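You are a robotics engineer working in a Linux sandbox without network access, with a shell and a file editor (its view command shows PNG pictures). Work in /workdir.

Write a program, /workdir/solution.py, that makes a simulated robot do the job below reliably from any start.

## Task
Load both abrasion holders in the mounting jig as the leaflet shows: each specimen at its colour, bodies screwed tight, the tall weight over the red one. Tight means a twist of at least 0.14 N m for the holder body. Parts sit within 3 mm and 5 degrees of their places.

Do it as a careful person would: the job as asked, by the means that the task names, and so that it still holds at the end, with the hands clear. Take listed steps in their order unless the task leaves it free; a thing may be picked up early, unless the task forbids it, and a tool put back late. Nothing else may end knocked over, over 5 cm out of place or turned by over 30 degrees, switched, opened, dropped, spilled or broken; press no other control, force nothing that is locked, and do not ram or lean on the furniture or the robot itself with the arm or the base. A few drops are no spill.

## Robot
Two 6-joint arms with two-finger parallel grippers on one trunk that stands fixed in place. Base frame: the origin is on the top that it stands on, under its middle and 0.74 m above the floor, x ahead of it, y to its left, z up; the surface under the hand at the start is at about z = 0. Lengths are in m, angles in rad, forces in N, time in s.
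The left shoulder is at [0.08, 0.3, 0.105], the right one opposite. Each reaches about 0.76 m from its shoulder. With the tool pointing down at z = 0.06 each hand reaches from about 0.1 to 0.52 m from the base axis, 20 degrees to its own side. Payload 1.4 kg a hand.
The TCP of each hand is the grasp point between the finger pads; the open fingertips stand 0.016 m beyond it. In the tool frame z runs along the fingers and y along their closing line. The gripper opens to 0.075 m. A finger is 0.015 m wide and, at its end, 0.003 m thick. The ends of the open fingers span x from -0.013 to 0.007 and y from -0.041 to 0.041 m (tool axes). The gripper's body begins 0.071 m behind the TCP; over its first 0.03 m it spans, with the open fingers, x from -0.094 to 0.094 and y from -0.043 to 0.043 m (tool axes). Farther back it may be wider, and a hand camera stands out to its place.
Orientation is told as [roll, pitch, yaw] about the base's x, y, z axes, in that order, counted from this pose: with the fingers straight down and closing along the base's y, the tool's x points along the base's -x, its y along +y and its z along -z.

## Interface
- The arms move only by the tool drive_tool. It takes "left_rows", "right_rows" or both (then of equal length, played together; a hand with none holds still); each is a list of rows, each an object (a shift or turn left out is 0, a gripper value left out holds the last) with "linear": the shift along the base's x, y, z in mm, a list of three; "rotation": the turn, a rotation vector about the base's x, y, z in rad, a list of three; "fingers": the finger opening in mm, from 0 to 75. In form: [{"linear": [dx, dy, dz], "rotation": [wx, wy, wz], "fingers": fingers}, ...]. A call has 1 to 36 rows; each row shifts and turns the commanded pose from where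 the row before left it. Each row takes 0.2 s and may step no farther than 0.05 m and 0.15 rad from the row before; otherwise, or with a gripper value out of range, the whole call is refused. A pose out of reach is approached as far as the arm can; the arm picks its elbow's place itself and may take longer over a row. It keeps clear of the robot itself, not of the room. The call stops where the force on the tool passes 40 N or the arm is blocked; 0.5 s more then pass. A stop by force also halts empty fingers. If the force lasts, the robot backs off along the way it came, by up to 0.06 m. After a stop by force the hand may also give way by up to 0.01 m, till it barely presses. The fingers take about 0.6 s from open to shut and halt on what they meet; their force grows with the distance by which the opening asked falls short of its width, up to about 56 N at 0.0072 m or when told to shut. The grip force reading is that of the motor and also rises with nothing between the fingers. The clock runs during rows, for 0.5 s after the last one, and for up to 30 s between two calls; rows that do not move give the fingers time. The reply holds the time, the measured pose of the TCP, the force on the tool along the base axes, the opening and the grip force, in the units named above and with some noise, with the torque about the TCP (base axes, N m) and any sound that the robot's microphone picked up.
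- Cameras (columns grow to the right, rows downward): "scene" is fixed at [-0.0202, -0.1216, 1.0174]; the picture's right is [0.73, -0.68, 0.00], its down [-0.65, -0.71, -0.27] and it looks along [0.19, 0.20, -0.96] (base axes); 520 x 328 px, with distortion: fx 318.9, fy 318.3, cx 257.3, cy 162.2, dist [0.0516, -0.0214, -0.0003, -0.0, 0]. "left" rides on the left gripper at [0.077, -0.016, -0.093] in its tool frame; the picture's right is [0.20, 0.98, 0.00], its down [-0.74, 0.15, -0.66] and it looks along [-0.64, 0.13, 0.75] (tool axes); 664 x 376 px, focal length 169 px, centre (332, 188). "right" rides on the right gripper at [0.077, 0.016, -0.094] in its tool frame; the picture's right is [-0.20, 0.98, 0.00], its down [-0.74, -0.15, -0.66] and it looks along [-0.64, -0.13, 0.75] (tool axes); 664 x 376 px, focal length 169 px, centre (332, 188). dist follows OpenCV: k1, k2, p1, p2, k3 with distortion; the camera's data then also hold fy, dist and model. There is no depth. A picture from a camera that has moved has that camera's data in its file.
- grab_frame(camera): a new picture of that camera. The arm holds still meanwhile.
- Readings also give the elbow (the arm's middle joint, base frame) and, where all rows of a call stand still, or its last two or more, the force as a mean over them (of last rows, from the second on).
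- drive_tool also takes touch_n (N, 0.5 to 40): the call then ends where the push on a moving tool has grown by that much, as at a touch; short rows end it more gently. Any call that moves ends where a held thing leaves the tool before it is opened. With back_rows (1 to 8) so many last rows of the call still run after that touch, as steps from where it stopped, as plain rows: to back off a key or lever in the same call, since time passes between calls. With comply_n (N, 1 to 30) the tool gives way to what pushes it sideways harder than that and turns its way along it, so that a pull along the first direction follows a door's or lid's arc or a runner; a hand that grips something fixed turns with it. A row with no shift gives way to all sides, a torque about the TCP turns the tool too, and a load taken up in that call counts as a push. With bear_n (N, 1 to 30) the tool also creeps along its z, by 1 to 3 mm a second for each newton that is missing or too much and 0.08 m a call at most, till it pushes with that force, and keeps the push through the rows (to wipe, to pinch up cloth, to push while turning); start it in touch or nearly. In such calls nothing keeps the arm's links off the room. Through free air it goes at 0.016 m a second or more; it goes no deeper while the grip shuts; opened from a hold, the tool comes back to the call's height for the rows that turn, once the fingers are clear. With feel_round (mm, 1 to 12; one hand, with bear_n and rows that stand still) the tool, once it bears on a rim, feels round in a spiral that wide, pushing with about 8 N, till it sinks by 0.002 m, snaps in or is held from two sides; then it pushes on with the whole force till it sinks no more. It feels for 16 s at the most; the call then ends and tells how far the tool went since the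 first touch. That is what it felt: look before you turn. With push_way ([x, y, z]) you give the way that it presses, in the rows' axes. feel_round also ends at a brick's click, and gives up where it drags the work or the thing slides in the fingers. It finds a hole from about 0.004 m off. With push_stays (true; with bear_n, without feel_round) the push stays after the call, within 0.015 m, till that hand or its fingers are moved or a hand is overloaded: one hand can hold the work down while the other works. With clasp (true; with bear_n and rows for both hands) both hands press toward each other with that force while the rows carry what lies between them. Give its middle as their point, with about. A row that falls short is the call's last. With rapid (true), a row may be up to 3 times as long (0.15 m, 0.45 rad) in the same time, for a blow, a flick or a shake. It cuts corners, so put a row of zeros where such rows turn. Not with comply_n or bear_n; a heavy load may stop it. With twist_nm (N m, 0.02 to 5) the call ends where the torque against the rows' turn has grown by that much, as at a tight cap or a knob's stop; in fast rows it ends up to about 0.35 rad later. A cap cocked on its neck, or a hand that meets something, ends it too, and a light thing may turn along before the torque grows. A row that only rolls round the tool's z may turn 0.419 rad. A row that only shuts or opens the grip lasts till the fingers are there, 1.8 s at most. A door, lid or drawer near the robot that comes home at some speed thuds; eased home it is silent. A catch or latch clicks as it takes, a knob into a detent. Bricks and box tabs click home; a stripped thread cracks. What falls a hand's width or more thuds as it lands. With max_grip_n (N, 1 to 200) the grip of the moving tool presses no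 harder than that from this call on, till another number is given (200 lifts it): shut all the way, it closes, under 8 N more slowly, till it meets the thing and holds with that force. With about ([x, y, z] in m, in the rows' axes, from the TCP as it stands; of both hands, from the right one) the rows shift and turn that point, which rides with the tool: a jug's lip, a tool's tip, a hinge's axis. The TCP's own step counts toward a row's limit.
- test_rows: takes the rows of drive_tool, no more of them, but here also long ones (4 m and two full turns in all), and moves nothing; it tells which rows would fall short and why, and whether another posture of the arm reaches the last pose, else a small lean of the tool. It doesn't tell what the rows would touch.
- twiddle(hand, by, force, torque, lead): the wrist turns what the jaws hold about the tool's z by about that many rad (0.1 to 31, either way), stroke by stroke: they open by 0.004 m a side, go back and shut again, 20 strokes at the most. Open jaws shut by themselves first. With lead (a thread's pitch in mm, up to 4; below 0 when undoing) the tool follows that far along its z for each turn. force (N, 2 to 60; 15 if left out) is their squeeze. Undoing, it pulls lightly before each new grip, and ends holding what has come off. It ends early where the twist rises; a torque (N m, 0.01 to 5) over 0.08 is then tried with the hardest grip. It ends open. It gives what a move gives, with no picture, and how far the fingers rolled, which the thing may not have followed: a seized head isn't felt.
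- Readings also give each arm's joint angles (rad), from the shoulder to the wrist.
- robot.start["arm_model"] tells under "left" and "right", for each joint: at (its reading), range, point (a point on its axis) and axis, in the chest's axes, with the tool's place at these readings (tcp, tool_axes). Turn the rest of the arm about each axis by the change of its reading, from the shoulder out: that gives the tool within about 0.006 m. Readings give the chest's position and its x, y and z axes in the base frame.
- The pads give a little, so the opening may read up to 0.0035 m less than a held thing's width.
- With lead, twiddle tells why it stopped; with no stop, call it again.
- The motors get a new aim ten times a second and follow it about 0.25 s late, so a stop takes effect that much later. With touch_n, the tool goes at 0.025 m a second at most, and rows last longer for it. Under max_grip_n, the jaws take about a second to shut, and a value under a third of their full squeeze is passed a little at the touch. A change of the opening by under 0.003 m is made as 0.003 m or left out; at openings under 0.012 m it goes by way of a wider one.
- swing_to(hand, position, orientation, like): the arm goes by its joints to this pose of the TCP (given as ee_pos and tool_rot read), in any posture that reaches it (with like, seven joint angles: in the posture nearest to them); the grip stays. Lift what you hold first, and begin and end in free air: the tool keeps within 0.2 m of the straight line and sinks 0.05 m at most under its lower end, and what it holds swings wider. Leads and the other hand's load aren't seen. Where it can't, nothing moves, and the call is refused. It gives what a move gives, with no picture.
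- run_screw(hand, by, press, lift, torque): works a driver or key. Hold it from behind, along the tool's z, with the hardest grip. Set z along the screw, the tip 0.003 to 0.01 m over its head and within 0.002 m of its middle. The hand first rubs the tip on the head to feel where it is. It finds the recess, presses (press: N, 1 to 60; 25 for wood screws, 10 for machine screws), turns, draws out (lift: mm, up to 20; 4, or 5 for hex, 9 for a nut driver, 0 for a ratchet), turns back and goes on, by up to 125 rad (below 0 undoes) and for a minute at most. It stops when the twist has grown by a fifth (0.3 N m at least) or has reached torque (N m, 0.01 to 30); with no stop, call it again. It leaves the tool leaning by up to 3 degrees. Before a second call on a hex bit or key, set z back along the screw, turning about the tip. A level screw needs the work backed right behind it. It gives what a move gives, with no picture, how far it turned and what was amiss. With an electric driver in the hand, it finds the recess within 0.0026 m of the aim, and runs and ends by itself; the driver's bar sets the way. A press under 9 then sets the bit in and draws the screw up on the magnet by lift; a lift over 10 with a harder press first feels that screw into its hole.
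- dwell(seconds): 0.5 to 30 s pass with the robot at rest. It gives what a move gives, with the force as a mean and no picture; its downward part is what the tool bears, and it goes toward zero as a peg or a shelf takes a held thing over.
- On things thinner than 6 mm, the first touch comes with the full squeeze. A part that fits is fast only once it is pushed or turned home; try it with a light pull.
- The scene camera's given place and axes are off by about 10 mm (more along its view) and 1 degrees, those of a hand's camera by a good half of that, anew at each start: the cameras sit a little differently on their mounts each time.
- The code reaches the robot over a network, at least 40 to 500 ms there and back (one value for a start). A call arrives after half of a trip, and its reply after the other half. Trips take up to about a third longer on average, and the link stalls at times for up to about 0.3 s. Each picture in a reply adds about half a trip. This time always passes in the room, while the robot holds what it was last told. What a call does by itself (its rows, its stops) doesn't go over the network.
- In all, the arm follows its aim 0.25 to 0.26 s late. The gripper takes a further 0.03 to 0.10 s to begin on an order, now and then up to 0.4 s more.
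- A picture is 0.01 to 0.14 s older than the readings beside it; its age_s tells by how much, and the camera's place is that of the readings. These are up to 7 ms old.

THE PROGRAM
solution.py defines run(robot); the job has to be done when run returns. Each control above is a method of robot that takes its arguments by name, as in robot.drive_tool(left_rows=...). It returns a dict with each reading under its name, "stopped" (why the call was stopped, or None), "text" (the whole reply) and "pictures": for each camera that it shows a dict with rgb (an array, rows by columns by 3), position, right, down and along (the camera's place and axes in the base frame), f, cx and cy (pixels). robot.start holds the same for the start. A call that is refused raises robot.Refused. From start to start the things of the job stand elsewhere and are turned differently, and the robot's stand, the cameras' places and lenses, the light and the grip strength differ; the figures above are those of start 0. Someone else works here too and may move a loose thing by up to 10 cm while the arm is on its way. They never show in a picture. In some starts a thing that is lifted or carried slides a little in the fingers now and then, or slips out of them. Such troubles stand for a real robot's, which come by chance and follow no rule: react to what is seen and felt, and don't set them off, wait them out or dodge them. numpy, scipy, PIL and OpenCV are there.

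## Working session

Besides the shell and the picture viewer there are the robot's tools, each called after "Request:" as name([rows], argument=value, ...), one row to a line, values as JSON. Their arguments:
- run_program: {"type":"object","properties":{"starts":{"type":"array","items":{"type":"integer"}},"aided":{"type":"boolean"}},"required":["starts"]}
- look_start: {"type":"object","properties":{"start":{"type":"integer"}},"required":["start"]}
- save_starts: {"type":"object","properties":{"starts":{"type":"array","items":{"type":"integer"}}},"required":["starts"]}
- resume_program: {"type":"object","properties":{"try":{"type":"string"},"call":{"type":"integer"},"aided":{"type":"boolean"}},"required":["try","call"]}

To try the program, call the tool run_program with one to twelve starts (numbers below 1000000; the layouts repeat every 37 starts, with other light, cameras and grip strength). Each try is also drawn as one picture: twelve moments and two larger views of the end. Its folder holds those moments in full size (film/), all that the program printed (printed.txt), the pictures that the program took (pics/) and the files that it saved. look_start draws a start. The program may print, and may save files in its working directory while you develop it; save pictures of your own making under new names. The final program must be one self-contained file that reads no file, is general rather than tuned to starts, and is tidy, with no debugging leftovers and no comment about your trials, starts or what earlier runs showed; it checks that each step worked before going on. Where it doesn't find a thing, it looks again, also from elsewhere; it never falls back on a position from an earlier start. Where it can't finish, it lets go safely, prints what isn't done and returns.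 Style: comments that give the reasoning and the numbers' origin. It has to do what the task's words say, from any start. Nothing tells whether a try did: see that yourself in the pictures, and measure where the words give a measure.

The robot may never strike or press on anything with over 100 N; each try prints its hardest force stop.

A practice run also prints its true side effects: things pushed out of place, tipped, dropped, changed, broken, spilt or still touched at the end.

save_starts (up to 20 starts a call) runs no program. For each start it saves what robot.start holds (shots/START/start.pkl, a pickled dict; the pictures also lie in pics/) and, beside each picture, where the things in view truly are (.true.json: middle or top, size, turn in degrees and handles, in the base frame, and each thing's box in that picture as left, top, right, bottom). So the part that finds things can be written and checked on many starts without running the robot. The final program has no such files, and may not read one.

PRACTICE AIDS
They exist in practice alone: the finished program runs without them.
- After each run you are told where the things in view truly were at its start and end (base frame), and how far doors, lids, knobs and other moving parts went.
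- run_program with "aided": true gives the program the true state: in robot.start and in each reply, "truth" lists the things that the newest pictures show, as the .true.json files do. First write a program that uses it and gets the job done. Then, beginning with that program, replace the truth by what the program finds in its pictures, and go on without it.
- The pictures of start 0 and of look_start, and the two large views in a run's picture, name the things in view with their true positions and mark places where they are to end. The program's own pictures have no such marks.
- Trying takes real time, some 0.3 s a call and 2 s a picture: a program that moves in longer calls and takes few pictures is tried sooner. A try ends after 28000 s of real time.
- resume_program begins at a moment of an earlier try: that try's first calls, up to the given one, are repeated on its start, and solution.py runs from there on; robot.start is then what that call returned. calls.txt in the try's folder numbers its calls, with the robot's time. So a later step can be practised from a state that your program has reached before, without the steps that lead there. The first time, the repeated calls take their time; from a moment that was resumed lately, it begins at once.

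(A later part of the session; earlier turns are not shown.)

```bash
cd /workdir && cat src/e_arm.py src/f_plan.py
```

```text
from d_scene import *  # dev


# ---------------------------------------------------------------------------- moving an arm

class Trouble(Exception):
    """A step didn't go as planned."""


class Arm(ArmModel):
    """Drives one arm in joint space, making up for the friction of its soft joints.

    A joint comes to rest short of its aim by a band (friction, against the way it last moved)
    plus a droop (gravity). Both are learnt from the readings and added to the next aim.
    """

    # From ramps of the aim against the readings: half the width of each joint's dead band, and
    # how far from the wanted place a joint may stick after it has broken loose.
    BAND = np.array([5, 13, 10, 7, 7, 9]) * 1e-3
    SLIP = np.array([2, 5, 3.5, 2, 1.7, 2.5]) * 1e-3
    STIFFNESS = np.array([80, 80, 80, 10, 10, 10.0])     # N m per rad

    def __init__(self, robot, name, belief):
        super().__init__(name, robot.start, belief)
        self.robot, self.reply = robot, robot.start
        self.aim = self.posture.q.copy()
        self.droop, self.band = np.zeros(6), self.BAND.copy()
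        self.held, self.parked = None, False

    def note(self, q):
        """Take in new joint readings: the gears' play is taken up within about 3 mrad."""
        moved = q - self.posture.q
        self.belief.fade(self.drift, np.exp(-np.abs(moved) / 0.2 - np.abs(moved).max()), self.DRIFT)
        self.posture = self.posture._replace(q=q, side=(self.posture.side + moved / 0.003).clip(-1, 1))

    def call(self, control, **arguments):
        try:
            self.reply = getattr(self.robot, control)(**arguments)
        except self.robot.Refused as refusal:
            raise Trouble(f"the robot refused {control}: {refusal}") from None
        # The tool's pose is read more steadily than the joints, so these are reckoned from it.
        rough = np.array(self.reply[self.name + "_joint angles"])[self.chain.moving]
        self.note(self.chain.inverse(*self.read_pose(self.reply), rough)[0])
        self.posture = self.posture._replace(opening=self.reply[self.name + "_gripper_width"])
        return self.reply

    def look(self):
        picture = self.robot.grab_frame(camera=self.name)["pictures"][self.name]
        R = camera_axes(picture) @ self.mount[1].T
        self.note(self.chain.inverse(picture["position"] - R @ self.mount[0], R, self.posture.q)[0])
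        return View(picture, self.posture)

    def steps(self, aims):
        """The tool's shifts and turns from the present aim through these."""
        p, R, _, _ = self.chain.forward(np.vstack([self.aim, aims]))
        return zip(np.diff(p, axis=0), turn_of(R[1:] @ np.swapaxes(R[:-1], 1, 2)))

    def drive(self, aims, rest=2, fingers=None, **options):
        """Send the joints' aims, one a row, and let the arm settle for so many rows."""
        aims = np.clip(aims, self.chain.limits[:, 0] + 0.005, self.chain.limits[:, 1] - 0.005)
        rows = []
        for shift, w in self.steps(aims):
            parts = int(max(np.linalg.norm(shift) / 0.049, np.linalg.norm(w) / 0.149)) + 1     # a row's limits
            rows += [{"linear": (shift / MM / parts).tolist(), "rotation": (w / parts).tolist()} for _ in range(parts)]
        rows += [{"linear": [0, 0, 0]} for _ in range(rest)]
        if fingers is not None:
            rows[0]["fingers"] = float(np.clip(fingers / MM, 0, 75))
        self.aim = aims[-1].copy()
        for first in range(0, len(rows), 36):
            reply = self.call("drive_tool", **{self.name + "_rows": rows[first:first + 36]}, **options)
            short = [key for key in reply if "out of reach" in key]
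            if reply["stopped"] or short:
                # The robot has dropped the rest of the rows and now aims at about where it is.
                self.aim = self.posture.q.copy()
                raise Trouble(f"the {self.name} arm was stopped: {reply['stopped'] or reply[short[0]]}")

    def synchronise(self):
        """Rows are steps from the robot's last aim; an absolute move in free air tells that aim."""
        p, R, _, _ = self.chain.forward(self.posture.q)
        self.aim = self.posture.q.copy()
        angles = Rotation.from_matrix(R @ FINGERS_DOWN).as_euler("xyz")
        self.call("swing_to", hand=self.name, position=p.tolist(), orientation=angles.tolist())

    def lead(self, q):
        """By how much the aim has to lead the joints to carry the load, friction aside."""
        load = self.chain.torques(q, self.posture.payload) - self.chain.torques(q)
        return self.droop - load / self.STIFFNESS

    def move(self, path, pace=1.0, rest=2, free=True, **options):
        """Go through the postures of a path. Only in free air can the lags be learnt."""
        start, aims = self.posture.q, []
        lag, way = self.aim - start - self.lead(start), np.zeros(6)
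        for goal in path:
            p, R, _, _ = self.chain.forward(np.linspace(start, goal, 9))
            size = max(np.linalg.norm(np.diff(p, axis=0), axis=1).max() / 0.03,
                       np.linalg.norm(turn_of(R[1:] @ np.swapaxes(R[:-1], 1, 2)), axis=1).max() / 0.11)
            way = np.sign(goal - start) * (np.abs(goal - start) > 4e-4)
            lag = np.where(way, self.band * way, lag)
            steps = np.linspace(start, goal, int(8 * size / pace) + 2)[1:]
            aims += list(steps + self.lead(steps) + lag)
            start = goal
        before = self.posture.q
        self.drive(aims, rest, **options)
        if free:
            miss = (start - self.posture.q) * np.abs(way)
            if np.abs(start - before).max() > 0.06:     # another posture: mostly the droop is new
                self.droop += 0.5 * miss
                self.band += 0.1 * miss * way
            else:
                stuck = np.abs(self.posture.q - before) < 0.3 * np.abs(start - before)
                miss = np.where(stuck, way * np.maximum(np.abs(miss), 0.003), miss)
                self.droop += 0.35 * miss
                self.band += 0.35 * miss * way
            self.band = self.band.clip(0.3 * self.BAND, 2.2 * self.BAND)

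    def solve(self, p, R, seed=None):
        """The postures for these true poses of the tool."""
        q, room = self.reach(p, R, seed)
        if room.min() < 0:
            raise Trouble(f"the {self.name} arm can't reach there")
        return q

    def line(self, p, R):
        """Postures along the straight line from the tool's true pose to this one."""
        tool = self.frame()
        share = np.linspace(0, 1, int(np.linalg.norm(p - tool.p) / 0.02) + 2)[1:, None]
        return self.solve(tool.p + share * (p - tool.p), turn(share * turn_of(R @ tool.R.T)) @ tool.R, self.posture.q)

    def dip(self, q, depth):
        """The posture in which the shoulder alone has lowered the tool by that much."""
        p, _, points, axes = self.chain.forward(q)
        return q + np.eye(6)[1] * depth / -np.cross(axes[1], p - points[1])[2]

    def press(self, depth, more):
        """Lower the tool by the shoulder alone: by that depth, or by the angle more if that is more."""
        q = self.posture.q
        step = self.dip(q, depth) - q
        self.move([q + np.eye(6)[1] * max(step[1], more)], pace=0.15, rest=3, free=False)

    def sidesteps(self, point, shifts):
        """The postures in which base and wrist shift that point sideways while the shoulder presses on."""
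        _, _, points, axes = self.truly(self.posture)
        J = (np.cross(axes, point - points) * np.array([1, 0, 0, 1, 0, 0])[:, None])[:, :2]
        return self.posture.q + shifts[:, :2] @ np.linalg.pinv(J)

    def settle(self, p, R, point, within, gap=0.0):
        """Bring the tool to a pose, or to where a dip by gap will take it there.

        The tolerances (sideways, height, lean, yaw) hold at the given point. As every joint that
        breaks loose adds an error of its own, only the most promising set of joints is moved.
        Returns whether the tool stood within the tolerances already.
        """
        sets = np.array([[(k >> j) & 1 for j in range(6)] for k in range(1, 64)], bool)
        droop, band = self.droop.copy(), self.band.copy()
        for attempt in range(10):
            goal = self.solve(p, R, self.posture.q)
            _, _, points, axes = self.truly(self.posture._replace(q=goal))
            M = np.vstack([np.cross(axes, point - points).T, axes.T])
            if gap:
                # The shoulder's arc is exact, so a miss along it costs nothing but height.
                M[[0, 1, 3, 4, 5]] -= np.outer(M[[0, 1, 3, 4, 5], 1], M[2] / M[2, 1])
            M /= np.array(within)[[0, 0, 1, 2, 2, 3], None]
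            miss = M @ (self.dip(goal, -gap) - self.posture.q)
            worst = max(np.hypot(*miss[:2]), abs(miss[2]), np.hypot(*miss[3:5]), abs(miss[5]))
            print("      settle", self.name, np.round(miss * np.array(within)[[0, 0, 1, 2, 2, 3]] * 1000, 1))  # dev
            if worst < (1 if attempt < 6 else 1.5):
                return attempt == 0
            A = M * sets[:, None]
            steps = np.linalg.solve(np.swapaxes(A, 1, 2) @ A + 1e-3 * np.eye(6), (miss @ A)[..., None])[..., 0]
            cost = ((steps @ M.T - miss) ** 2).sum(1) + 0.5 * ((A * self.SLIP) ** 2).sum((1, 2))
            self.move([self.posture.q + steps[cost.argmin()]], rest=3)
            # A hand that is held back by something must not learn to push ever harder.
            self.droop = self.droop.clip(droop - self.BAND, droop + self.BAND)
        self.droop, self.band = droop, band
        self.relax()
        if worst > 3:
            raise Trouble(f"the {self.name} hand doesn't get to where it should be")
        return False

    def relax(self):
        """Take the push off whatever the tool touches, without moving it."""
        if np.any(self.aim != self.posture.q):      # a stop has done so already
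            self.drive([self.posture.q + self.lead(self.posture.q)], rest=1)

    def fingers(self, opening, force=200):
        self.drive([self.aim], rest=3, fingers=opening, max_grip_n=force)

    def balls(self, q, opening, load=None):
        """Middles and radii of balls that cover hand, arm and load in these postures."""
        p, R, points, _ = self.truly(self.posture._replace(q=q))
        # The fingers widen toward the tool's -x: from 13 mm at their ends to 72 mm at their roots.
        hand = [(x, side * (opening / MM + thick) / 2, z, thick / 2) for side in (1, -1)
                for z, thick, far, n in ((14.6, 2.8, -9, 4), (8, 4, -14, 4), (0, 5.5, -22, 5), (-10, 7.4, -33, 5),
                                         (-22, 12, -48, 5), (-34, 14, -62, 5), (-48, 22, -74, 5), (-62, 26, -74, 4))
                for x in np.linspace(6.5 - thick / 2, far + thick / 2, n)]
        hand += [(x, y, -90, 21) for x in (-73, -40, -7) for y in (-42, -14, 14, 42)]
        hand += [(-44, 0, -130, 42), (-44, 0, -170, 48), (40, 0, -108, 22), (*(self.mount[0] / MM + [5, 0, -8]), 24)]
        hand = np.array(hand) * MM
        if load is not None:
            hand = np.vstack([hand, np.c_[load, np.zeros(len(load))]])
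        links = [points[..., a, :] + share * (points[..., a + 1, :] - points[..., a, :])
                 for a in (1, 2) for share in (0.2, 0.4, 0.6, 0.8, 1.0)]
        middles = np.concatenate([hand[:, :3] @ np.swapaxes(R, -1, -2) + p[..., None, :], np.stack(links, -2)], -2)
        return middles, np.r_[hand[:, 3], np.full(len(links), 0.048)]
from e_arm import *  # dev


# ---------------------------------------------------------------------------- planning

# How each kind is held: the opening that is read then, the opening on the way in and out, the
# height of the fingertips over its underside (all mm), the squeeze (N), its mass (kg), and how
# far it is lifted straight up (mm).
Hold = namedtuple("Hold", "width wide narrow tips force mass lift")
HOLDS = {
    "ring": Hold(46, 64, 56, 10, 200, 0.05, 30),            # by its collar, or else its hexagon
    "specimen": Hold(36.5, 50, 46, -3, 2, 0, 25),           # by its rim, which stands free; gently
    "foam": Hold(34.5, 50, 46, -2.5, 2, 0, 25),
    "insert": Hold(13.6, 32, 24, 8.5, 200, 0.05, 30),       # by its stem
    "body": Hold(22.8, 42, 36, 31, 200, 0.1, 35),           # by its neck
    "spindle": Hold(16.5, 32, 28, 39, 200, 0.05, 35),       # by its collar
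    "low weight": Hold(53.6, 72, 68, 5, 200, 0.33, 35),
    "tall weight": Hold(53.6, 72, 68, 9, 200, 0.52, 40),
    "skirt": Hold(54.3, 70, 70, 4, 40, 0, 25),              # the body again, for turning it
    "tamp": Hold(0, 0, 0, 0, 20, 0, 25),                    # shut fingers, for pressing a disc flat
}
TILTS = np.arange(-5, 7) * 0.12     # positive where the fingers point outward and the camera sinks
PARKED = 0.9    # the bearing of an arm while the other one works: outward, clear of it
# Radius and height of the mast's pole, collar and flange, and of an arm's foot, as the cameras
# show them. The robot itself refuses poses within about MARGIN of them.
MAST, FOOT, MARGIN = ((0.025, 9), (0.04, 0.11), (0.053, 0.055)), (0.055, 0.15), 0.018


def grip_for(kind, tilt, yaw=0.0):
    """The pose in the tool of a level part that is taken with the fingers leaning by tilt."""
    R = (turn([0, -tilt, 0]) @ FINGERS_DOWN).T @ about_z(yaw)
    # The part's axis runs through the middle of the fingers' ends, which are 12 mm wide and
    # 16 mm beyond the TCP; tilted, it keeps toward their lower corner, where they reach deepest.
    return np.array([0.002 * np.sin(tilt), 0, 0.016]) - R @ UP * (HOLDS[kind].tips + 3 * abs(np.sin(tilt))) * MM, R


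def grips_for(kind, tilts=TILTS):
    """The grips to choose from. In a ring's first ones its flats face the pads."""
    yaws = np.radians([30, 0, 15, 45] if kind == "ring" else [0])
    return tuple(np.array(column) for column in zip(*(grip_for(kind, tilt, yaw) for yaw in yaws for tilt in tilts)))


def spins(kind):
    """The turns about its axis that leave a part as it is."""
    return about_z(np.linspace(0, 2 * np.pi, 6 if kind == "ring" else 24, endpoint=False))


def tool_pose(grip, p, R):
    """Where the tool has to be for the part that it holds to have the pose (p, R)."""
    tool = R @ np.swapaxes(grip[1], -1, -2)
    return p - apply(tool, grip[0]), tool


class Planner:
    """Chooses postures and paths that keep clear of the things, the mast and the other arm."""

    def __init__(self, scene, arms):
        self.scene, self.arms = scene, arms
        self.shunned = []       # postures in which the present step has failed

    def clearance(self, arm, q, opening, handled=(), load=None, margin=MARGIN):
        """The least distance of arm and load from all else; the fingers may meet what is handled."""
        middles, radii = arm.balls(q, opening, load)

        def post(place, radius, top):
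            return np.maximum(np.linalg.norm((middles - place)[..., :2], axis=-1) - radius, middles[..., 2] - top) - radii - margin

        gaps = np.min([middles[..., 2] - radii] + [post(0, *size) for size in MAST], 0)
        for other in self.arms:
            # The large balls stand for the links, which start from the arm's own foot.
            gaps = np.minimum(gaps, np.where((other is arm) & (radii > 0.045), 1, post(other.chain.foot, *FOOT)))
            if other is not arm:
                theirs, sizes = other.balls(self.hub(other, PARKED), 0.075)
                for middle, size in zip(theirs[sizes > 0.023], sizes[sizes > 0.023]):
                    gaps = np.minimum(gaps, np.linalg.norm(middles - middle, axis=-1) - radii - size - 0.012 - margin)
        for thing in self.scene.things():
            if thing.parent not in self.arms:
                frame = thing.frame()
                local = (middles - frame.p) @ frame.R
                beyond = np.maximum(thing.shape.corners.min(0) - local, local - thing.shape.corners.max(0))
                near = (beyond.max(-1) - radii < 0.04) & ((thing not in handled) | (radii > 0.0065))
                # The leaflet is found by its colour alone, to about 8 mm.
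                doubt = 0.008 if thing is self.scene.leaflet else 0
                gap = thing.shape.distance(local[near]) - np.broadcast_to(radii, near.shape)[near] - doubt
                gaps[near] = np.minimum(gaps[near], gap)
        return gaps.min(-1)

    def stances(self, arm, kind, grips, p, R, rise, opening, handled, margin=MARGIN):
        """The cost of standing over a place, for each of the grips and each of the part's spins.

        The tool has to get straight down by rise to where it holds the part at the pose (p, R).
        """
        at, tool = tool_pose((grips[0][:, None], grips[1][:, None]), p, R @ spins(kind))
        heights = np.array([0, 0.3, 0.65, 1])[:, None, None, None] * rise * UP
        q, room = arm.reach(at + heights, tool)
        room = room.min(0)
        able = room > 0.05
        cost = np.full(able.shape, np.inf)
        if able.any():
            q = q[:, able]
            gap = self.clearance(arm, q, opening, handled, margin=margin).min(0)
            lean = np.arccos(np.clip(-tool[..., 2, 2], -1, 1))[able]
            # Wanted: 15 mm of room, joints off their limits, an arm that isn't stretched (the
            # elbow's angle is 0 then), upright fingers and a wrist that is little rolled.
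            cost[able] = np.where(gap > 0.002, 3 * (1 - gap / 0.015).clip(0) ** 2 + 2 * (1 - room[able] / 0.2).clip(0) ** 2
                                  + 2 * (0.8 - q[0, :, 2]).clip(0) + 2 * lean ** 2 + 0.2 * q[0, :, 5] ** 2, np.inf)
            for posture in self.shunned:
                cost[able] += 2 * (posture.arm is arm) * (np.abs(q - posture.q).max(-1).min(0) < 0.3)
        return cost

    def permitted(self, arm, path, ends=()):
        """Ask the robot if the arm may go along the path, and on through the ends with the other one parked."""
        rows = {}
        for each in self.arms if len(ends) else [arm]:
            corners = np.vstack([each.aim, path if each is arm else [self.hub(each, PARKED)] * len(path)])
            aims = [*np.linspace(corners[:-1], corners[1:], 7, axis=1)[:, 1:].reshape(-1, 6)]
            aims += list(ends) if each is arm else aims[-1:] * len(ends)
            rows[each.name + "_rows"] = [{"linear": (shift / MM).tolist(), "rotation": w.tolist()} for shift, w in each.steps(aims)]
        try:
            return "fall short" not in arm.robot.test_rows(**rows)["text"]
        except arm.robot.Refused:
            return False

    def has_leeway(self, arm, p, R, leeway):
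        """Whether the robot lets the tool come down to that pose, and be corrected by so much there."""
        return self.permitted(arm, [self.hub(arm, 0), arm.reach(p + 0.035 * UP, R)[0]],
                              arm.reach(p + ring_of(leeway, -leeway / 2, 6), R)[0])

    def hub(self, arm, bearing, radius=0.2, z=0.23, tilt=0.3):
        """A posture with the hand drawn in, well above all parts; bearing counts outward."""
        heading = about_z(bearing * np.sign(arm.chain.foot[1]))
        return arm.chain.inverse(arm.chain.foot + heading @ [radius, 0, z], heading @ turn([0, -tilt, 0]) @ FINGERS_DOWN)[0]

    def viewpoints(self, arm, place):
        """Postures spread over the arm's reach, those first from which it sees the place best."""
        hubs = np.array([(bearing, *rest) for bearing in np.arange(-1.75, 1.6, 0.25)
                         for rest in ((0.17, 0.17, 0), (0.2, 0.23, 0.3), (0.29, 0.19, 0.4), (0.38, 0.18, 0.55))])
        q = np.array([self.hub(arm, *hub) for hub in hubs])
        q = q[(arm.chain.room(q) > 0.03) & (self.clearance(arm, q, 0.075) > 0.02)]
        # The camera's view is free of the fingers up to a little beyond the point under them.
        under = arm.chain.forward(q)[0] * [1, 1, 0]
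        spread = []
        for posture in q[np.argsort(np.linalg.norm(under + 0.04 * unit(under - arm.chain.foot) - place * [1, 1, 0], axis=1))]:
            if all(np.abs(posture - other).max() > 0.33 for other in spread):
                spread.append(posture)
        return spread

    def route(self, arm, goal, opening, load=None):
        """A path in joint space: straight if that is clear, else raised or drawn in on the way."""
        def ways_out(q):
            hub = np.r_[q[0], self.hub(arm, 0)[1:5], q[5]]
            raised = [q - np.eye(6)[1] * angle for angle in (0, 0.1, 0.22, 0.4)]
            return np.array(raised + [r + share * (hub - r) for r in raised[::2] for share in (0.3, 0.6)] + [hub])

        def gaps(a, b):
            steps = int(np.abs(b - a)[..., :5].max() / 0.04) + 3
            return self.clearance(arm, np.linspace(a, b, min(steps, 30)), opening, load=load)

        start = arm.posture.q
        first, last = ways_out(start), ways_out(goal)
        leave, arrive = gaps(start, first), gaps(goal, last)
        # The ends may be as close as they are; between them the lag of the joints asks for 20 mm.
        short = [(np.minimum(g[0], 0.02) - g.min(0)).clip(0) for g in (leave, arrive)]
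        between = gaps(*np.broadcast_arrays(first[:, None], last[None])).min(0)
        length = (np.abs(first - start).max(1)[:, None] + np.abs(first[:, None] - last).max(2) + np.abs(last - goal).max(1))
        cost = 300 * (short[0][:, None] + short[1] + (0.02 - between).clip(0)) + length
        cost[between < min(0.004, leave[0, 0], arrive[0, 0]) - 1e-4] = np.inf
        for i, j in zip(*np.unravel_index(np.argsort(cost, axis=None)[:min(np.isfinite(cost).sum(), 30)], cost.shape)):
            path = [q for q, needed in ((first[i], i), (last[j], j), (goal, True)) if needed]
            if self.permitted(arm, path):
                return path
        raise Trouble(f"the {arm.name} arm has no free way there")
```

```bash
cd /workdir && sed -n 1,330p src/g_job.py
```

```text
from f_plan import *  # dev


# ---------------------------------------------------------------------------- looking about

# Bearing, radius, height and tilt of the first pictures. The hand stays drawn in, which is safe
# before anything is known, and the different openings show the camera where the fingers are.
SURVEY = ((1.1, 0.2, 0.23, 0.3), (0.45, 0.2, 0.23, 0.3), (-0.15, 0.2, 0.23, 0.3), (-0.65, 0.2, 0.23, 0.3),
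          (-1.1, 0.2, 0.23, 0.3), (-1.1, 0.17, 0.16, 0), (-0.35, 0.17, 0.16, 0), (0.5, 0.17, 0.16, 0))
SURVEY_OPENINGS = (75, 50, 25, 25, 50, 25, 25, 75)


class Lookout:
    """Moves the arms about, one at a time, and keeps the scene up to date."""

    def __init__(self, robot):
        self.belief = Belief()
        self.arms = [Arm(robot, name, self.belief) for name in ("left", "right")]
        self.scene = Scene(self.belief, self.arms)
        self.planner = Planner(self.scene, self.arms)

    def travel(self, arm, goal, opening=None):
        for other in self.arms:
            if other is not arm:
                self.park(other)
        load = arm.held.shape.corners[::3] @ arm.held.R.T + arm.held.p if arm.held else None
        path = self.planner.route(arm, goal, max(arm.posture.opening, opening or 0), load)
        arm.parked = False
        arm.move(path, rest=4, fingers=opening)

    def park(self, arm):
        if not arm.parked:
            arm.move(self.planner.route(arm, self.planner.hub(arm, PARKED), arm.posture.opening))
            arm.parked = True

    def lift(self, arm, rise):
        """Raise the hand straight up, or by the shoulder where the wrist's range doesn't allow that."""
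        tool = arm.frame()
        try:
            path = arm.line(tool.p + rise * UP, tool.R)
        except Trouble:
            path = [arm.dip(arm.posture.q, -rise)]
        arm.move(path, pace=0.5, rest=3)

    def look(self, arm, *things):
        """Take a picture, place the camera by jig and board, and tell which of the things it shows."""
        view = arm.look()
        for plate in (self.scene.jig, self.scene.board):
            if plate.parent:
                self.scene.locate(view, plate)
        return view, [self.scene.locate(view, thing) for thing in things]

    def wake(self, arm):
        """Lift the hand straight over the spindles that it may straddle, then draw it in."""
        p, R, _, _ = arm.chain.forward(arm.posture.q)
        away = p - arm.chain.foot
        bearing = np.arctan2(away[1], away[0])
        for tilt in (0.3, 0.45, 0.15, 0.6, 0):
            leaning = turn(about_z(bearing) @ [0, -tilt, 0]) @ R
            if arm.chain.room(arm.chain.inverse(np.r_[p[:2], 0.18], leaning, arm.posture.q)[0]) > 0.05:
                break
        arm.move(arm.line(np.r_[p[:2], 0.18], leaning))
        arm.synchronise()
        arm.move([self.planner.hub(arm, bearing * np.sign(arm.chain.foot[1])), self.planner.hub(arm, PARKED)])
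        arm.parked = True

    def sweep(self, arm, turned):
        views = []
        for (bearing, *rest), opening in zip(SURVEY, SURVEY_OPENINGS):
            arm.move([self.planner.hub(arm, bearing + turned, *rest)], rest=4, fingers=opening * MM)
            views.append(arm.look())
            for finger in views[-1].hand[:2]:
                fit = views[-1].fit(finger)
                if fit.quality > 0.4:       # right fits give 0.5 to 0.8
                    views[-1].accept(fit)
        arm.move([self.planner.hub(arm, PARKED)])
        return views

    def calibrate(self, views):
        """Learn an arm's errors from the jig, outward from the picture that shows it best."""
        first = self.scene.find_plate(self.scene.jig, views)
        for view in sorted(views, key=lambda view: np.abs(view.posture.q - first.posture.q).sum()) if first else ():
            self.scene.recall(view)
        return bool(first)

    def survey(self):
        scene, views, known = self.scene, {arm: [] for arm in self.arms}, {}
        for arm in self.arms:
            self.wake(arm)
        for turned in (0, 0.25, -0.2):
            for arm in self.arms:
                views[arm] += self.sweep(arm, turned)
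                known[arm] = known.get(arm) or self.calibrate(views[arm])
            sure = [view for arm in self.arms if known[arm] for view in views[arm]]
            if sure and scene.find_plate(scene.board, sure):
                break
        else:
            raise Trouble("the jig and the specimens' board aren't found")
        scene.stock_board()
        scene.find_leaflet(sure)
        # Now the hands may reach out. Close pictures of the jig tell how the stretched arms sag.
        for arm in self.arms:
            for count, q in enumerate(self.planner.viewpoints(arm, scene.jig.frame().p)[:6]):
                if count < 2 or not known[arm]:
                    self.travel(arm, q, 0.075)
                    views[arm].append(self.look(arm)[0] if known[arm] else arm.look())
                    known[arm] = known[arm] or self.calibrate(views[arm])
            if not known[arm]:
                raise Trouble(f"the {arm.name} camera doesn't find the jig")
        every = [view for arm in self.arms for view in views[arm]]
        for view in every:
            scene.recall(view)
        scene.find_leaflet(every)
        scene.find_parts(every)
        for arm in self.arms:
            self.belief.reset(arm.drift, arm.DRIFT)

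    def seek(self, part):
        """Look for a missing part: first round the place where it was, then everywhere."""
        arms = sorted(self.arms, key=lambda arm: np.linalg.norm(part.last_place - arm.chain.foot))
        stops = [self.planner.viewpoints(arm, part.last_place) for arm in arms]
        for first, last in ((0, 3), (3, 7), (7, 14)):
            for arm, postures in zip(arms, stops):
                views = []
                for q in postures[first:last]:
                    self.travel(arm, q, 0.075)
                    views.append(self.look(arm)[0])
                    self.scene.forget_gone(views[-1])
                self.scene.find_parts(views)
                if part.parent:
                    return
        raise Trouble(f"the {part.kind} isn't found")


# ---------------------------------------------------------------------------- the job

# Where each kind belongs, in mm over the pocket's floor: the height of its underside when it is
# home, when it meets what guides it, and when it may be let go; and how well (mm) it is aimed.
Seat = namedtuple("Seat", "home rim release aim")
SEATS = {
    "ring": Seat(0, 5, 2.5, 0.7),
    "specimen": Seat(2, 16, 22.5, 0.5),
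    "foam": Seat(4, 16, 22, 0.5),
    "insert": Seat(6.5, 16, 9.5, 0.5),
    "body": Seat(11.4, 16, 13, 0.5),
    "spindle": Seat(35, 56.4, 39, 0.6),
    "low weight": Seat(89, 130, 92, 0.8),
    "tall weight": Seat(89, 130, 92, 0.8),
}
POCKETS = np.array([[-55, 8, 12], [55, 8, 12]]) * MM
FINGERTIPS = np.array([[6.5, 0, 16], [-6, 0, 16]]) * MM     # the corners of their ends, in the tool
SIDES = ("left", "right")
DISCS = ("specimen", "foam")
SLENDER = ("spindle", "low weight", "tall weight")      # fitted by the spindle's thin shaft
STANDING = ("ring", "insert", "body", "low weight", "tall weight")     # can be set down on the table
# Where to aim (mm off the axis) after each miss; the holes are about 1 mm wider than the parts.
SECOND_AIMS = ((0, 0), (0, 0), (1.2, 0), (-1.2, 0), (0, 1.2), (0, -1.2))
# The shoulder's pushes (rad) beyond its friction: the last one makes about 7 N at mid reach.
PUSHES = (0.006, 0.016, 0.028)
# The twist (N m, as read) that tells the thread's end. Friction reads as about 0.1, so this is
# well over the 0.14 that is asked for. The thread is two turns long.
TIGHT = 0.5


class Job(Lookout):
    """Builds the two holders, part by part."""

    def __init__(self, robot):
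        super().__init__(robot)
        self.stacks = [[], []]      # what has been put at each of the jig's two stations
        self.turned = [0.0, 0.0]    # how far each body has been screwed on

    # ------------------------------------------------------------------------ places

    def guide(self, kind, station):
        """What a part of that kind goes into or over."""
        stack = self.stacks[station]
        return self.scene.jig if kind == "ring" else stack[{"spindle": 4, "low weight": 5, "tall weight": 5}.get(kind, 0)]

    def seat(self, kind, station, height):
        """The point at a height in mm on the axis of what guides that kind to its place."""
        jig, guide = self.scene.jig.frame(), self.guide(kind, station).frame()
        floor = jig.p + jig.R @ POCKETS[station]
        if kind == "ring":
            return floor + height * MM * UP
        return guide.p + guide.R[:, 2] * (floor[2] + height * MM - guide.p[2])

    def height(self, part, station):
        """How high (mm) the part is over its station's floor."""
        return (part.frame().p - self.seat("ring", station, 0))[2] / MM

    def off_axis(self, part, station):
        """How far (mm) the part is from its station's axis."""
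        return np.linalg.norm(part.frame().p - self.seat(part.kind, station, self.height(part, station))) / MM

    def in_hand(self, arm):
        tool, own = arm.frame(), arm.held.frame()
        return (own.p - tool.p) @ tool.R, tool.R.T @ own.R

    # ------------------------------------------------------------------------ choosing

    def delivery(self, arm, kind, grips, station):
        seat = SEATS[kind]
        low = seat.release - 2
        return self.planner.stances(arm, kind, grips, self.seat(kind, station, low), self.scene.jig.frame().R,
                                    (seat.rim + 18 - low) * MM, HOLDS[kind].narrow * MM, [self.scene.jig, *self.stacks[station]])

    def free_spots(self, arm, kind, grips):
        """Places on the table where a part could be set down, with the stances there."""
        spots = self.scene.bare[np.linalg.norm(self.scene.bare - [0.4, 0, 0], axis=1) < 0.3]
        for thing in self.scene.things():
            if thing.parent not in self.arms:
                frame = thing.frame()
                spots = spots[thing.shape.distance((spots + 0.005 * UP - frame.p) @ frame.R) > 0.055]
        hold = HOLDS[kind]
        costs = [self.planner.stances(arm, kind, grips, spot, np.eye(3), hold.lift * MM, hold.wide * MM, []) for spot in spots]
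        return spots, np.reshape(costs, (len(spots), len(grips[0]), len(spins(kind))))

    def gripping(self, part, grip, spin, rise=0.0):
        """The tool's pose for taking the part. A slight lean is left for the pads to straighten."""
        frame = part.frame()
        R = (about_z(yaw_of(frame.R)) if frame.R[2, 2] > np.cos(0.1) else frame.R) @ spin
        return tool_pose(grip, frame.p + (frame.R - R) @ UP * HOLDS[part.kind].tips * MM + rise * UP, R)

    def choose(self, part, station):
        """The arm, grip and spin for taking the part, and where to set it down if no grip suits both ends."""
        kind, hold, grips = part.kind, HOLDS[part.kind], grips_for(part.kind)
        pose = self.gripping(part, (np.zeros(3), np.eye(3)), np.eye(3))
        take = np.array([self.planner.stances(arm, kind, grips, *pose, hold.lift * MM, hold.wide * MM,
                                              [part, self.scene.jig, *self.stacks[station]], 0) for arm in self.arms])
        take[:, len(TILTS):] += 1.5     # a grip over a ring's corners turns it if it is a little low
        give = np.array([self.delivery(arm, kind, grips, station).min(1) for arm in self.arms])
        onward, leeway = give[None], np.full(take.shape, 0.008)
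        for limit in (4, np.inf):
            if limit > 4 and kind in STANDING:
                (spots, left), (_, right) = (self.free_spots(arm, kind, grips) for arm in self.arms)
                there = np.stack([left, right], 1).min(3)
                onward = np.vstack([onward, there + (there + give).min((1, 2), keepdims=True) + 1.5])
            while (total := take + onward.min(0)[..., None]).min() < limit:
                a, g, k = best = np.unravel_index(total.argmin(), total.shape)
                arm, grip, way = self.arms[a], (grips[0][g], grips[1][g]), onward[:, a, g].argmin()
                if self.planner.has_leeway(arm, *self.gripping(part, grip, spins(kind)[k]), leeway[best]):
                    print("  choose", kind, station, arm.name, total.min(), "take", take[best], "tilt", TILTS[g % len(TILTS)], g // len(TILTS), leeway[best], spots[way - 1] if way else None)  # dev
                    return arm, grip, spins(kind)[k], spots[way - 1] if way else None
                # Where it is tight at the robot's body, less leeway is the last resort.
                take[best] += 3 if leeway[best] > 0.002 else np.inf
                leeway[best] = 0.002
        raise Trouble(f"no arm can take the {kind} to its place")

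    # ------------------------------------------------------------------------ taking and letting go

    def holds(self, arm, kind):
        return abs(arm.posture.opening / MM - HOLDS[kind].width) < 4.5

    def watch(self, arm, *others):
        """Make sure that the part is still held, and tell whether a new picture shows it."""
        if not self.holds(arm, arm.held.kind):
            raise Trouble(f"the {arm.held.kind} has slipped out of the fingers")
        return self.look(arm, arm.held, *others)[1][0]

    def pick(self, arm, part, grip, spin):
        hold, planned = HOLDS[part.kind], part.frame().p

        def pose(rise):
            return self.gripping(part, grip, spin, rise)

        def confirm():
            view, (seen,) = self.look(arm, part)
            if part in self.scene.loose and seen is False:
                part.forget()
            gone = self.scene.forget_gone(view)
            if not part.parent or gone or np.linalg.norm(part.frame().p - planned) > 0.012:
                raise Trouble("things don't lie as they did")
            return seen

        # The first look is from over the tallest loose part, in case one has been moved here.
        hover = arm.solve(*pose(hold.lift * MM))
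        self.travel(arm, arm.dip(hover, min(hold.tips + hold.lift - 70, 0) * MM), hold.wide * MM)
        sightings = [confirm()]
        for rise in (hold.lift * MM, 0.012):
            arm.move(arm.line(*pose(rise)), pace=0.5, rest=3)
            sightings.append(confirm())
        if not any(sightings):
            part.forget()
            raise Trouble(f"the {part.kind} isn't where it was")
        arm.move(arm.line(*pose(0.002)), pace=0.4, rest=3)
        for _ in range(2):
            settled = arm.settle(*pose(0), part.frame().p + UP * hold.tips * MM, (0.0012, 0.0014, 0.03, 0.06))
            confirm()
            if settled:
                break
        arm.fingers(0, hold.force)
        print("   gripped", part.kind, arm.posture.opening, arm.reply[arm.name + "_finger_force"])  # dev
        if not self.holds(arm, part.kind):
            raise Trouble(f"the fingers didn't close on the {part.kind}")
        part.hand_over(arm, [0.001, 0.0003, 0.001, 0.008, 0.02, 0.04 * (part.kind == "ring")])
        # Closing has brought the gripped place to the middle between the fingers.
        part.p[1] -= (part.p + part.R @ UP * (hold.tips + 4) * MM)[1]
        arm.held, arm.posture = part, arm.posture._replace(payload=hold.mass)
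        self.lift(arm, hold.lift * MM)
        self.watch(arm)

    def let_go(self, arm, opening, relax=True):
        arm.held, arm.posture = None, arm.posture._replace(payload=0.0)
        if relax:
            arm.relax()
        arm.fingers(opening)

    def set_down(self, arm, spot=None):
        """Stand the held part on the table: at that spot, or wherever it is easiest."""
        part, hold = arm.held, HOLDS[arm.held.kind]
        spots, costs = self.free_spots(arm, part.kind, tuple(g[None] for g in self.in_hand(arm)))
        costs = costs[:, 0] + (0 if spot is None else 50 * np.linalg.norm(spots - spot, axis=1, keepdims=True))
        if not np.isfinite(costs).any():
            raise Trouble(f"there is no place to set the {part.kind} down")
        s, k = np.unravel_index(costs.argmin(), costs.shape)
        spot, R = spots[s], spins(part.kind)[k]
        self.travel(arm, arm.solve(*tool_pose(self.in_hand(arm), spot + hold.lift * MM * UP, R)))
        self.watch(arm)
        arm.move(arm.line(*tool_pose(self.in_hand(arm), spot + 0.007 * UP, R)), pace=0.4, rest=3)
        for push in PUSHES[:2]:
            arm.press(part.frame().p[2] + 0.002, push)
        frame = part.frame()
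        self.let_go(arm, hold.wide * MM)
        part.put(self.belief, frame.p * [1, 1, 0], about_z(yaw_of(frame.R)), lying(0.002, 0.1 * (part.kind == "ring")))
        self.lift(arm, hold.lift * MM)

    def fetch(self, part, station):
        for _ in range(3):
            arm, grip, spin, spot = self.choose(part, station)
```

```bash
cd /workdir && sed -n 330,660p src/g_job.py
```

```text
            arm, grip, spin, spot = self.choose(part, station)
            self.pick(arm, part, grip, spin)
            if spot is None:
                return
            self.set_down(arm, spot)
        raise Trouble(f"the {part.kind} can't be taken so that it fits")

    # ------------------------------------------------------------------------ fitting

    def place(self, arm, station):
        """Bring the held part to its seat, let it go there, and see that it has stayed."""
        part, stack = arm.held, self.stacks[station]
        cost = self.delivery(arm, part.kind, tuple(g[None] for g in self.in_hand(arm)), station)[0]
        if np.isinf(cost.min()):
            raise Trouble(f"the {part.kind} can't be brought to its place as it is held")

        def pose(height, aside=0.0, twist=0.0):
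            R = self.scene.jig.frame().R @ spins(part.kind)[cost.argmin()] @ about_z(twist)
            return tool_pose(self.in_hand(arm), self.seat(part.kind, station, height) + aside, R)

        self.travel(arm, arm.solve(*pose(SEATS[part.kind].rim + 18)))
        self.watch(arm, *stack[:1], *stack[4:])
        if part.kind in DISCS:
            # The fingers don't fit into the ring, and touching its rim would push them aside:
            # the disc is dropped in with the fingertips 3.5 mm over the rim.
            p, R = self.in_hand(arm)
            height = SEATS[part.kind].rim + 3.5 - ((FINGERTIPS - p) @ R)[:, 2].min() / MM
            self.line_up(arm, station, lambda: pose(height), height, 0)
        else:
            self.insert(arm, station, pose)
        if not self.holds(arm, part.kind):
            raise Trouble(f"the {part.kind} has slipped out of the fingers")
        self.let_go(arm, HOLDS[part.kind].narrow * MM, part.kind not in DISCS)
        self.assume_seated(part, station)
        self.lift(arm, 0.01 if part.kind == "spindle" else 0.02)
        seen = self.look(arm, *dict.fromkeys([stack[0]] if part.kind in DISCS else [stack[0], part]))[1][-1]
        print("    placed", part.kind, seen, self.height(part, station), self.off_axis(part, station))  # dev

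    def line_up(self, arm, station, pose, height, gap):
        """Look and correct in turn, until the held part is at that pose, or a dip by gap over it."""
        kind, sightings = arm.held.kind, []
        arm.move([arm.dip(arm.solve(*pose(), arm.posture.q), -gap - 0.001)], pace=0.4, rest=3)
        within = (SEATS[kind].aim * MM, 0.003 if gap else 0.002, 0.025, 0.025 if kind == "ring" else 0.2)
        for _ in range(4):
            sightings.append(self.watch(arm))
            if arm.settle(*pose(), self.seat(kind, station, height), within, gap):
                break
        # The spindle's thin, mirroring shaft isn't always made out, but the pads keep it straight.
        if not any(sightings) and kind != "spindle":
            raise Trouble(f"the {kind} isn't seen between the fingers")

    def insert(self, arm, station, pose):
        """Lower the held part until it is felt to be home; if it meets a rim, aim anew."""
        part, seat = arm.held, SEATS[arm.held.kind]
        inside = max(seat.release, seat.rim - 4)

        def height():
            return self.height(part, station)

        def descend(goal):
            for push in PUSHES:
                if height() > goal:
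                    arm.press((height() - goal + 1.5) * MM, push)
            report("dipped")  # dev

        def wring():
            """Press with 5 to 9 N and twist: a close fit binds except at some angles."""
            twists = np.array([0, 0.6, 0, -0.6, 0] if part.kind == "ring" else [0, 0.5, 1, 0.5, 0, -0.5, -1]) * 0.26
            path = arm.solve(*pose(max(height() - 12, seat.home - 7), aside, twists), arm.posture.q)
            arm.move(path, pace=0.35, rest=3, free=False)
            report("wrung")  # dev

        def grope():
            """Drag it over the rim in a spiral, 2 mm wider with each turn, until it drops in."""
            spiral = np.tile(ring_of(1, 0, 10), (3, 1)) * np.linspace(0.8, 6.5, 30)[:, None] * MM
            for q in arm.sidesteps(part.frame().p, spiral):
                if height() > inside:
                    arm.move([np.where([1, 0, 0, 1, 0, 0], q, arm.posture.q)], pace=0.1, rest=1, free=False)
                    report("groped")  # dev

        def guided():
            return self.off_axis(part, station) < 8

        def report(label):  # dev
            print("   ", label, part.kind, height(), (part.frame().p - self.seat(part.kind, station, height()))[:2] / MM, part.frame().R[:2, 2], arm.reply[arm.name + "_wrist_force"])  # dev

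        for aim in SECOND_AIMS:
            aside = about_z(yaw_of(arm.frame().R)) @ [*aim, 0] * MM
            self.line_up(arm, station, lambda: pose(seat.rim - 1, aside), seat.rim - 1, 0.008)
            descend(inside)
            if height() > inside and part.kind not in SLENDER:
                wring()
            elif height() > inside and any(aim):
                grope()
                aside = part.frame().p - self.seat(part.kind, station, height())
            if height() < inside:
                break
            # It stands on the rim, which tells its height better than the pictures did, and it
            # may have been pushed about between the fingers.
            self.belief.loosen(part.entries, [0.001, 0, 0.001, 0, 0.01, 0])
            own, under = part.frame(), self.guide(part.kind, station).frame()
            J = (np.r_[UP, np.cross(own.p, UP)] @ (own.J - under.J))[None]
            self.belief.measure(J, [np.clip(seat.rim - height(), -3, 3) * MM], 0.001)
            report("blocked")  # dev
        else:
            raise Trouble(f"the {part.kind} doesn't go into its place")
        if height() > seat.release + 4 and guided():
            arm.move(arm.line(*pose(seat.release - 2, aside)), pace=0.25, rest=3, free=False)
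            descend(seat.release)
        for _ in range(2):
            if height() > seat.release and guided():
                wring()
        if height() > seat.release + 1 or not guided():
            for back in (height() + 2, seat.rim + 10):
                arm.move(arm.line(*pose(back, aside)), pace=0.25, free=False)
            raise Trouble(f"the {part.kind} doesn't go home")

    def assume_seated(self, part, station):
        guide, stack = self.guide(part.kind, station), self.stacks[station]
        under = guide.frame()
        # The ring has 1.7 mm and 7 degrees of play in its pocket; the others stand on what is under them.
        sigma = lying(0.001, 0.05) if part.kind == "ring" else [0.0005, 0.0005, 0.001, 0.005, 0.005, 0]
        part.put(guide, (self.seat(part.kind, station, SEATS[part.kind].home) - under.p) @ under.R, np.eye(3), sigma)
        stack.append(part)
        self.belief.loosen(stack[0].entries, lying(0.0005, 0.02))

    def tamp(self, disc, station):
        """Feel whether the disc lies flat in the ring; if it hangs on the rim, drag it off."""
        top, grips = SEATS[disc.kind].home + disc.shape.corners[:, 2].max() / MM, grips_for("tamp", TILTS[TILTS > 0.2])
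        costs = np.array([self.planner.stances(arm, "tamp", grips, self.seat(disc.kind, station, top), np.eye(3), 0.025, 0.046,
                                               [self.scene.jig, *self.stacks[station]]) + 0.7 * arm.parked for arm in self.arms])
        if np.isinf(costs.min()):
            raise Trouble("no arm can reach into the ring")
        a, g, k = np.unravel_index(costs.argmin(), costs.shape)
        arm = self.arms[a]

        def pose(height, aside=0.0):
            return tool_pose((grips[0][g], grips[1][g]), self.seat(disc.kind, station, height) + aside, spins("tamp")[k])

        def tips():
            tool = arm.frame()
            return (tool.p + FINGERTIPS @ tool.R.T - self.seat("ring", station, 0))[:, 2].min() / MM

        self.travel(arm, arm.solve(*pose(32)), 0.046)
        view, _ = self.look(arm)
        # The ring's bore mirrors what lies in it: the specimen's colour, until the foam covers that.
        shown = self.scene.share(view, self.scene.colours[self.scene.jig][station], self.seat(disc.kind, station, 14), 0.009)
        print("    shown", shown)  # dev
        if shown is not None and (shown > 0.5) != (disc.kind == "specimen"):
            self.stacks[station].pop().forget()
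            raise Trouble(f"the {disc.kind} isn't in the ring")
        arm.fingers(0, HOLDS["tamp"].force)
        arm.settle(*pose(22), self.seat(disc.kind, station, 22), (0.002, 0.003, 0.05, 0.3))
        arm.move(arm.line(*pose(top + 5)), pace=0.3, rest=2, free=False)
        for radius in (0.005, 0.007, 0.008, 0):
            # A disc that hangs on the rim stands at least 5 mm higher in the middle.
            for push in PUSHES[:2]:
                if tips() > top + 3:
                    arm.press((tips() - top + 1) * MM, push)
            print("    tamped", disc.kind, tips())  # dev
            if tips() < top + 3:
                break
            if not radius:
                raise Trouble(f"the {disc.kind} doesn't lie flat")
            circle = np.vstack([ring_of(radius, 0, 8), ring_of(radius, 0, 8)[:2], np.zeros(3)])
            arm.move(arm.solve(*pose(tips() - 5, circle), arm.posture.q), pace=0.2, rest=2, free=False)
        self.lift(arm, 0.028)

    def stroke(self, station):
        """The arm, its grip on the body's skirt, and the yaws between which it can turn it farthest."""
        yaws = np.arange(0, 4 * np.pi, np.pi / 24)
        at, best = self.stacks[station][-1].frame().p, (-np.inf,)
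        for arm in self.arms:
            for tilt in TILTS[(TILTS >= 0) & (TILTS < 0.5)]:
                grip = grip_for("skirt", tilt)
                q, room = arm.reach(*tool_pose(grip, at, about_z(yaws)))
                above = arm.reach(*tool_pose(grip, at + HOLDS["skirt"].lift * MM * UP, about_z(yaws)))[1]
                able = (np.minimum(room, above) > 0.08) & (q[:, 2] > 0.5)
                able &= self.planner.clearance(arm, q, HOLDS["skirt"].wide * MM, [self.scene.jig, *self.stacks[station]]) > 0.005
                ends = np.flatnonzero(np.diff(np.r_[0, able, 0])).reshape(-1, 2) - [0, 1]
                for low, high in yaws[ends]:
                    length = min(high - low, 3.3)
                    worth = length - 3 * tilt - 0.5 * arm.parked - sum(p.arm is arm for p in self.planner.shunned)
                    if length > 0.6 and worth > best[0]:
                        best = worth, arm, grip, (low + high + length) / 2, (low + high - length) / 2
        if len(best) == 1:
            raise Trouble("no arm has room to turn the body")
        print("   stroke", best[1].name, best[0], best[3] - best[4])  # dev
        return best[1:]

    def screw(self, body, station):
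        """Turn the body by its skirt, stroke by stroke, until the thread's end stops it."""
        ring, skirt = self.stacks[station][0], HOLDS["skirt"]
        arm, grip, first, last = self.stroke(station)

        def pose(yaw, rise=0.0):
            return tool_pose(grip, body.frame().p + rise * UP, about_z(yaw))

        def arc(start, end, rise=0.0):
            return arm.solve(*pose(np.linspace(start, end, int(abs(end - start) / 0.1) + 2)[1:], rise))

        self.travel(arm, arm.solve(*pose(first, skirt.lift * MM)), skirt.wide * MM)
        self.look(arm, body)
        arm.move(arm.line(*pose(first, 0.002)), pace=0.4, rest=3)
        twists, step, limit = [], 0.3, self.turned[station] + 6 * np.pi
        while True:
            arm.settle(*pose(first), body.frame().p, (0.0015, 0.002, 0.03, 0.1))
            arm.fingers(0, skirt.force)
            if not self.holds(arm, "skirt"):
                raise Trouble("the fingers didn't close on the body's skirt")
            yaw = first + wrap(yaw_of(arm.frame().R @ grip[1]) - first)
            while yaw - step > last - 0.1 and max(twists, default=0) < TIGHT:
                # Aiming 3 mm low keeps the threads in touch. The twist begins to rise 30 degrees
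                # before the end; from then on small steps keep it under 1 N m.
                arm.move(arc(yaw, yaw - step, -0.003), rest=0, free=False)
                yaw -= step
                self.turned[station] += step
                twists.append(arm.reply[arm.name + "_ft_torque"][2])
                step = 0.04 if twists[-1] > np.median(twists[:20]) + 0.08 else 0.12 if self.turned[station] > 11.5 else 0.3
            tight = max(twists, default=0) >= TIGHT
            early = tight and self.turned[station] < 3 * np.pi
            if early:       # cocked on its thread: back off, so that it can drop straight
                arm.move(arc(yaw, first), rest=1, free=False)
                self.turned[station] -= first - yaw
            self.let_go(arm, skirt.wide * MM)
            self.belief.loosen(ring.entries, lying(0.0005, 0.02))
            self.belief.loosen(body.entries, [0, 0, 0.001, 0, 0, 0])
            self.look(arm, body)
            print("    turned", self.turned[station], self.height(body, station), np.round(twists[-12:], 2))  # dev
            if early or self.turned[station] > limit:
                raise Trouble("the body binds before the thread's end" if early else "the body doesn't get tight")
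            if tight:
                break
            arm.move(arc(yaw, first), rest=3)
        self.lift(arm, 0.03)

    # ------------------------------------------------------------------------ the steps

    def recover(self):
        """After a mishap: let go of what isn't held well, and get the hand into free air."""
        for arm in self.arms:
            if not arm.parked:
                self.planner.shunned.append(arm.posture)
                if arm.held and self.holds(arm, arm.held.kind):
                    arm.relax()
                else:
                    if arm.held:
                        arm.held.forget()
                    self.let_go(arm, arm.posture.opening + 0.012 * (arm.posture.opening > 0.005))
                try:
                    self.lift(arm, 0.035)
                except Trouble:     # right at the robot's body, the joints' lead may point into it
                    p, R, _, _ = arm.chain.forward(arm.aim)
                    arm.drive([arm.chain.inverse(p + 0.035 * UP, R, arm.aim)[0]])
                arm.synchronise()

    def load(self, part, station):
        """One step of the leaflet at one station, tried anew from wherever a mishap leaves it."""
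        self.planner.shunned, failures = [], 0
        while True:
            try:
                if failures:
                    self.recover()
                if failures % 3 == 2 and part.parent in self.arms and part.kind in STANDING:
                    self.set_down(part.parent)
                for missing in (part, *self.scene.loose):
                    if not missing.parent and (missing is part or part.parent not in self.arms):
                        self.seek(missing)
                if part not in self.stacks[station]:
                    if part.parent not in self.arms:
                        self.fetch(part, station)
                    self.place(part.parent, station)
                if part.kind in DISCS:
                    self.tamp(part, station)
                elif part.kind == "body":
                    self.screw(part, station)
                return
            except Trouble as trouble:
                failures += 1
                print(f"{part.kind}: {trouble}")
                if failures == 8:
                    raise

    def steps(self):
        """The leaflet's steps in their order, each for both stations."""
        scene = self.scene
        for kind in ("ring", "specimen", "foam", "insert", "body", "spindle", "weight"):
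            if kind == "specimen":
                parts = [scene.specimens[scene.colours[scene.board].index(c)] for c in scene.colours[scene.jig]]
            elif kind == "weight":
                parts = [scene.loose[LOOSE.index("tall weight" if c == "red" else "low weight")] for c in scene.colours[scene.jig]]
            else:
                # The part that lies farther to the left goes to the left station.
                parts = [p for p in (*scene.loose, *scene.foams, *scene.spindles) if p.kind == kind]
                parts.sort(key=lambda part: -(part.frame().p if part.parent else part.last_place)[1])
            yield from zip(parts, (0, 1))

    def finish(self):
        """Put down whatever is still held, and draw both hands back from the work."""
        for arm in self.arms:
            try:
                if arm.held:
                    self.set_down(arm)
                self.park(arm)
            except Trouble as trouble:
                print(f"The {arm.name} hand isn't clear: {trouble}")


def run(robot):
    job, left = Job(robot), ["all steps"]
    try:
        job.survey()
        steps = list(job.steps())
        for done, step in enumerate(steps):
            left = [f"{SIDES[station]} {part.kind}" for part, station in steps[done:]]
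            job.load(*step)
        print("Both holders are loaded.")
    except Trouble as trouble:
        print(f"Giving up: {trouble}. Not done: {', '.join(left)}.")
    job.finish()
```

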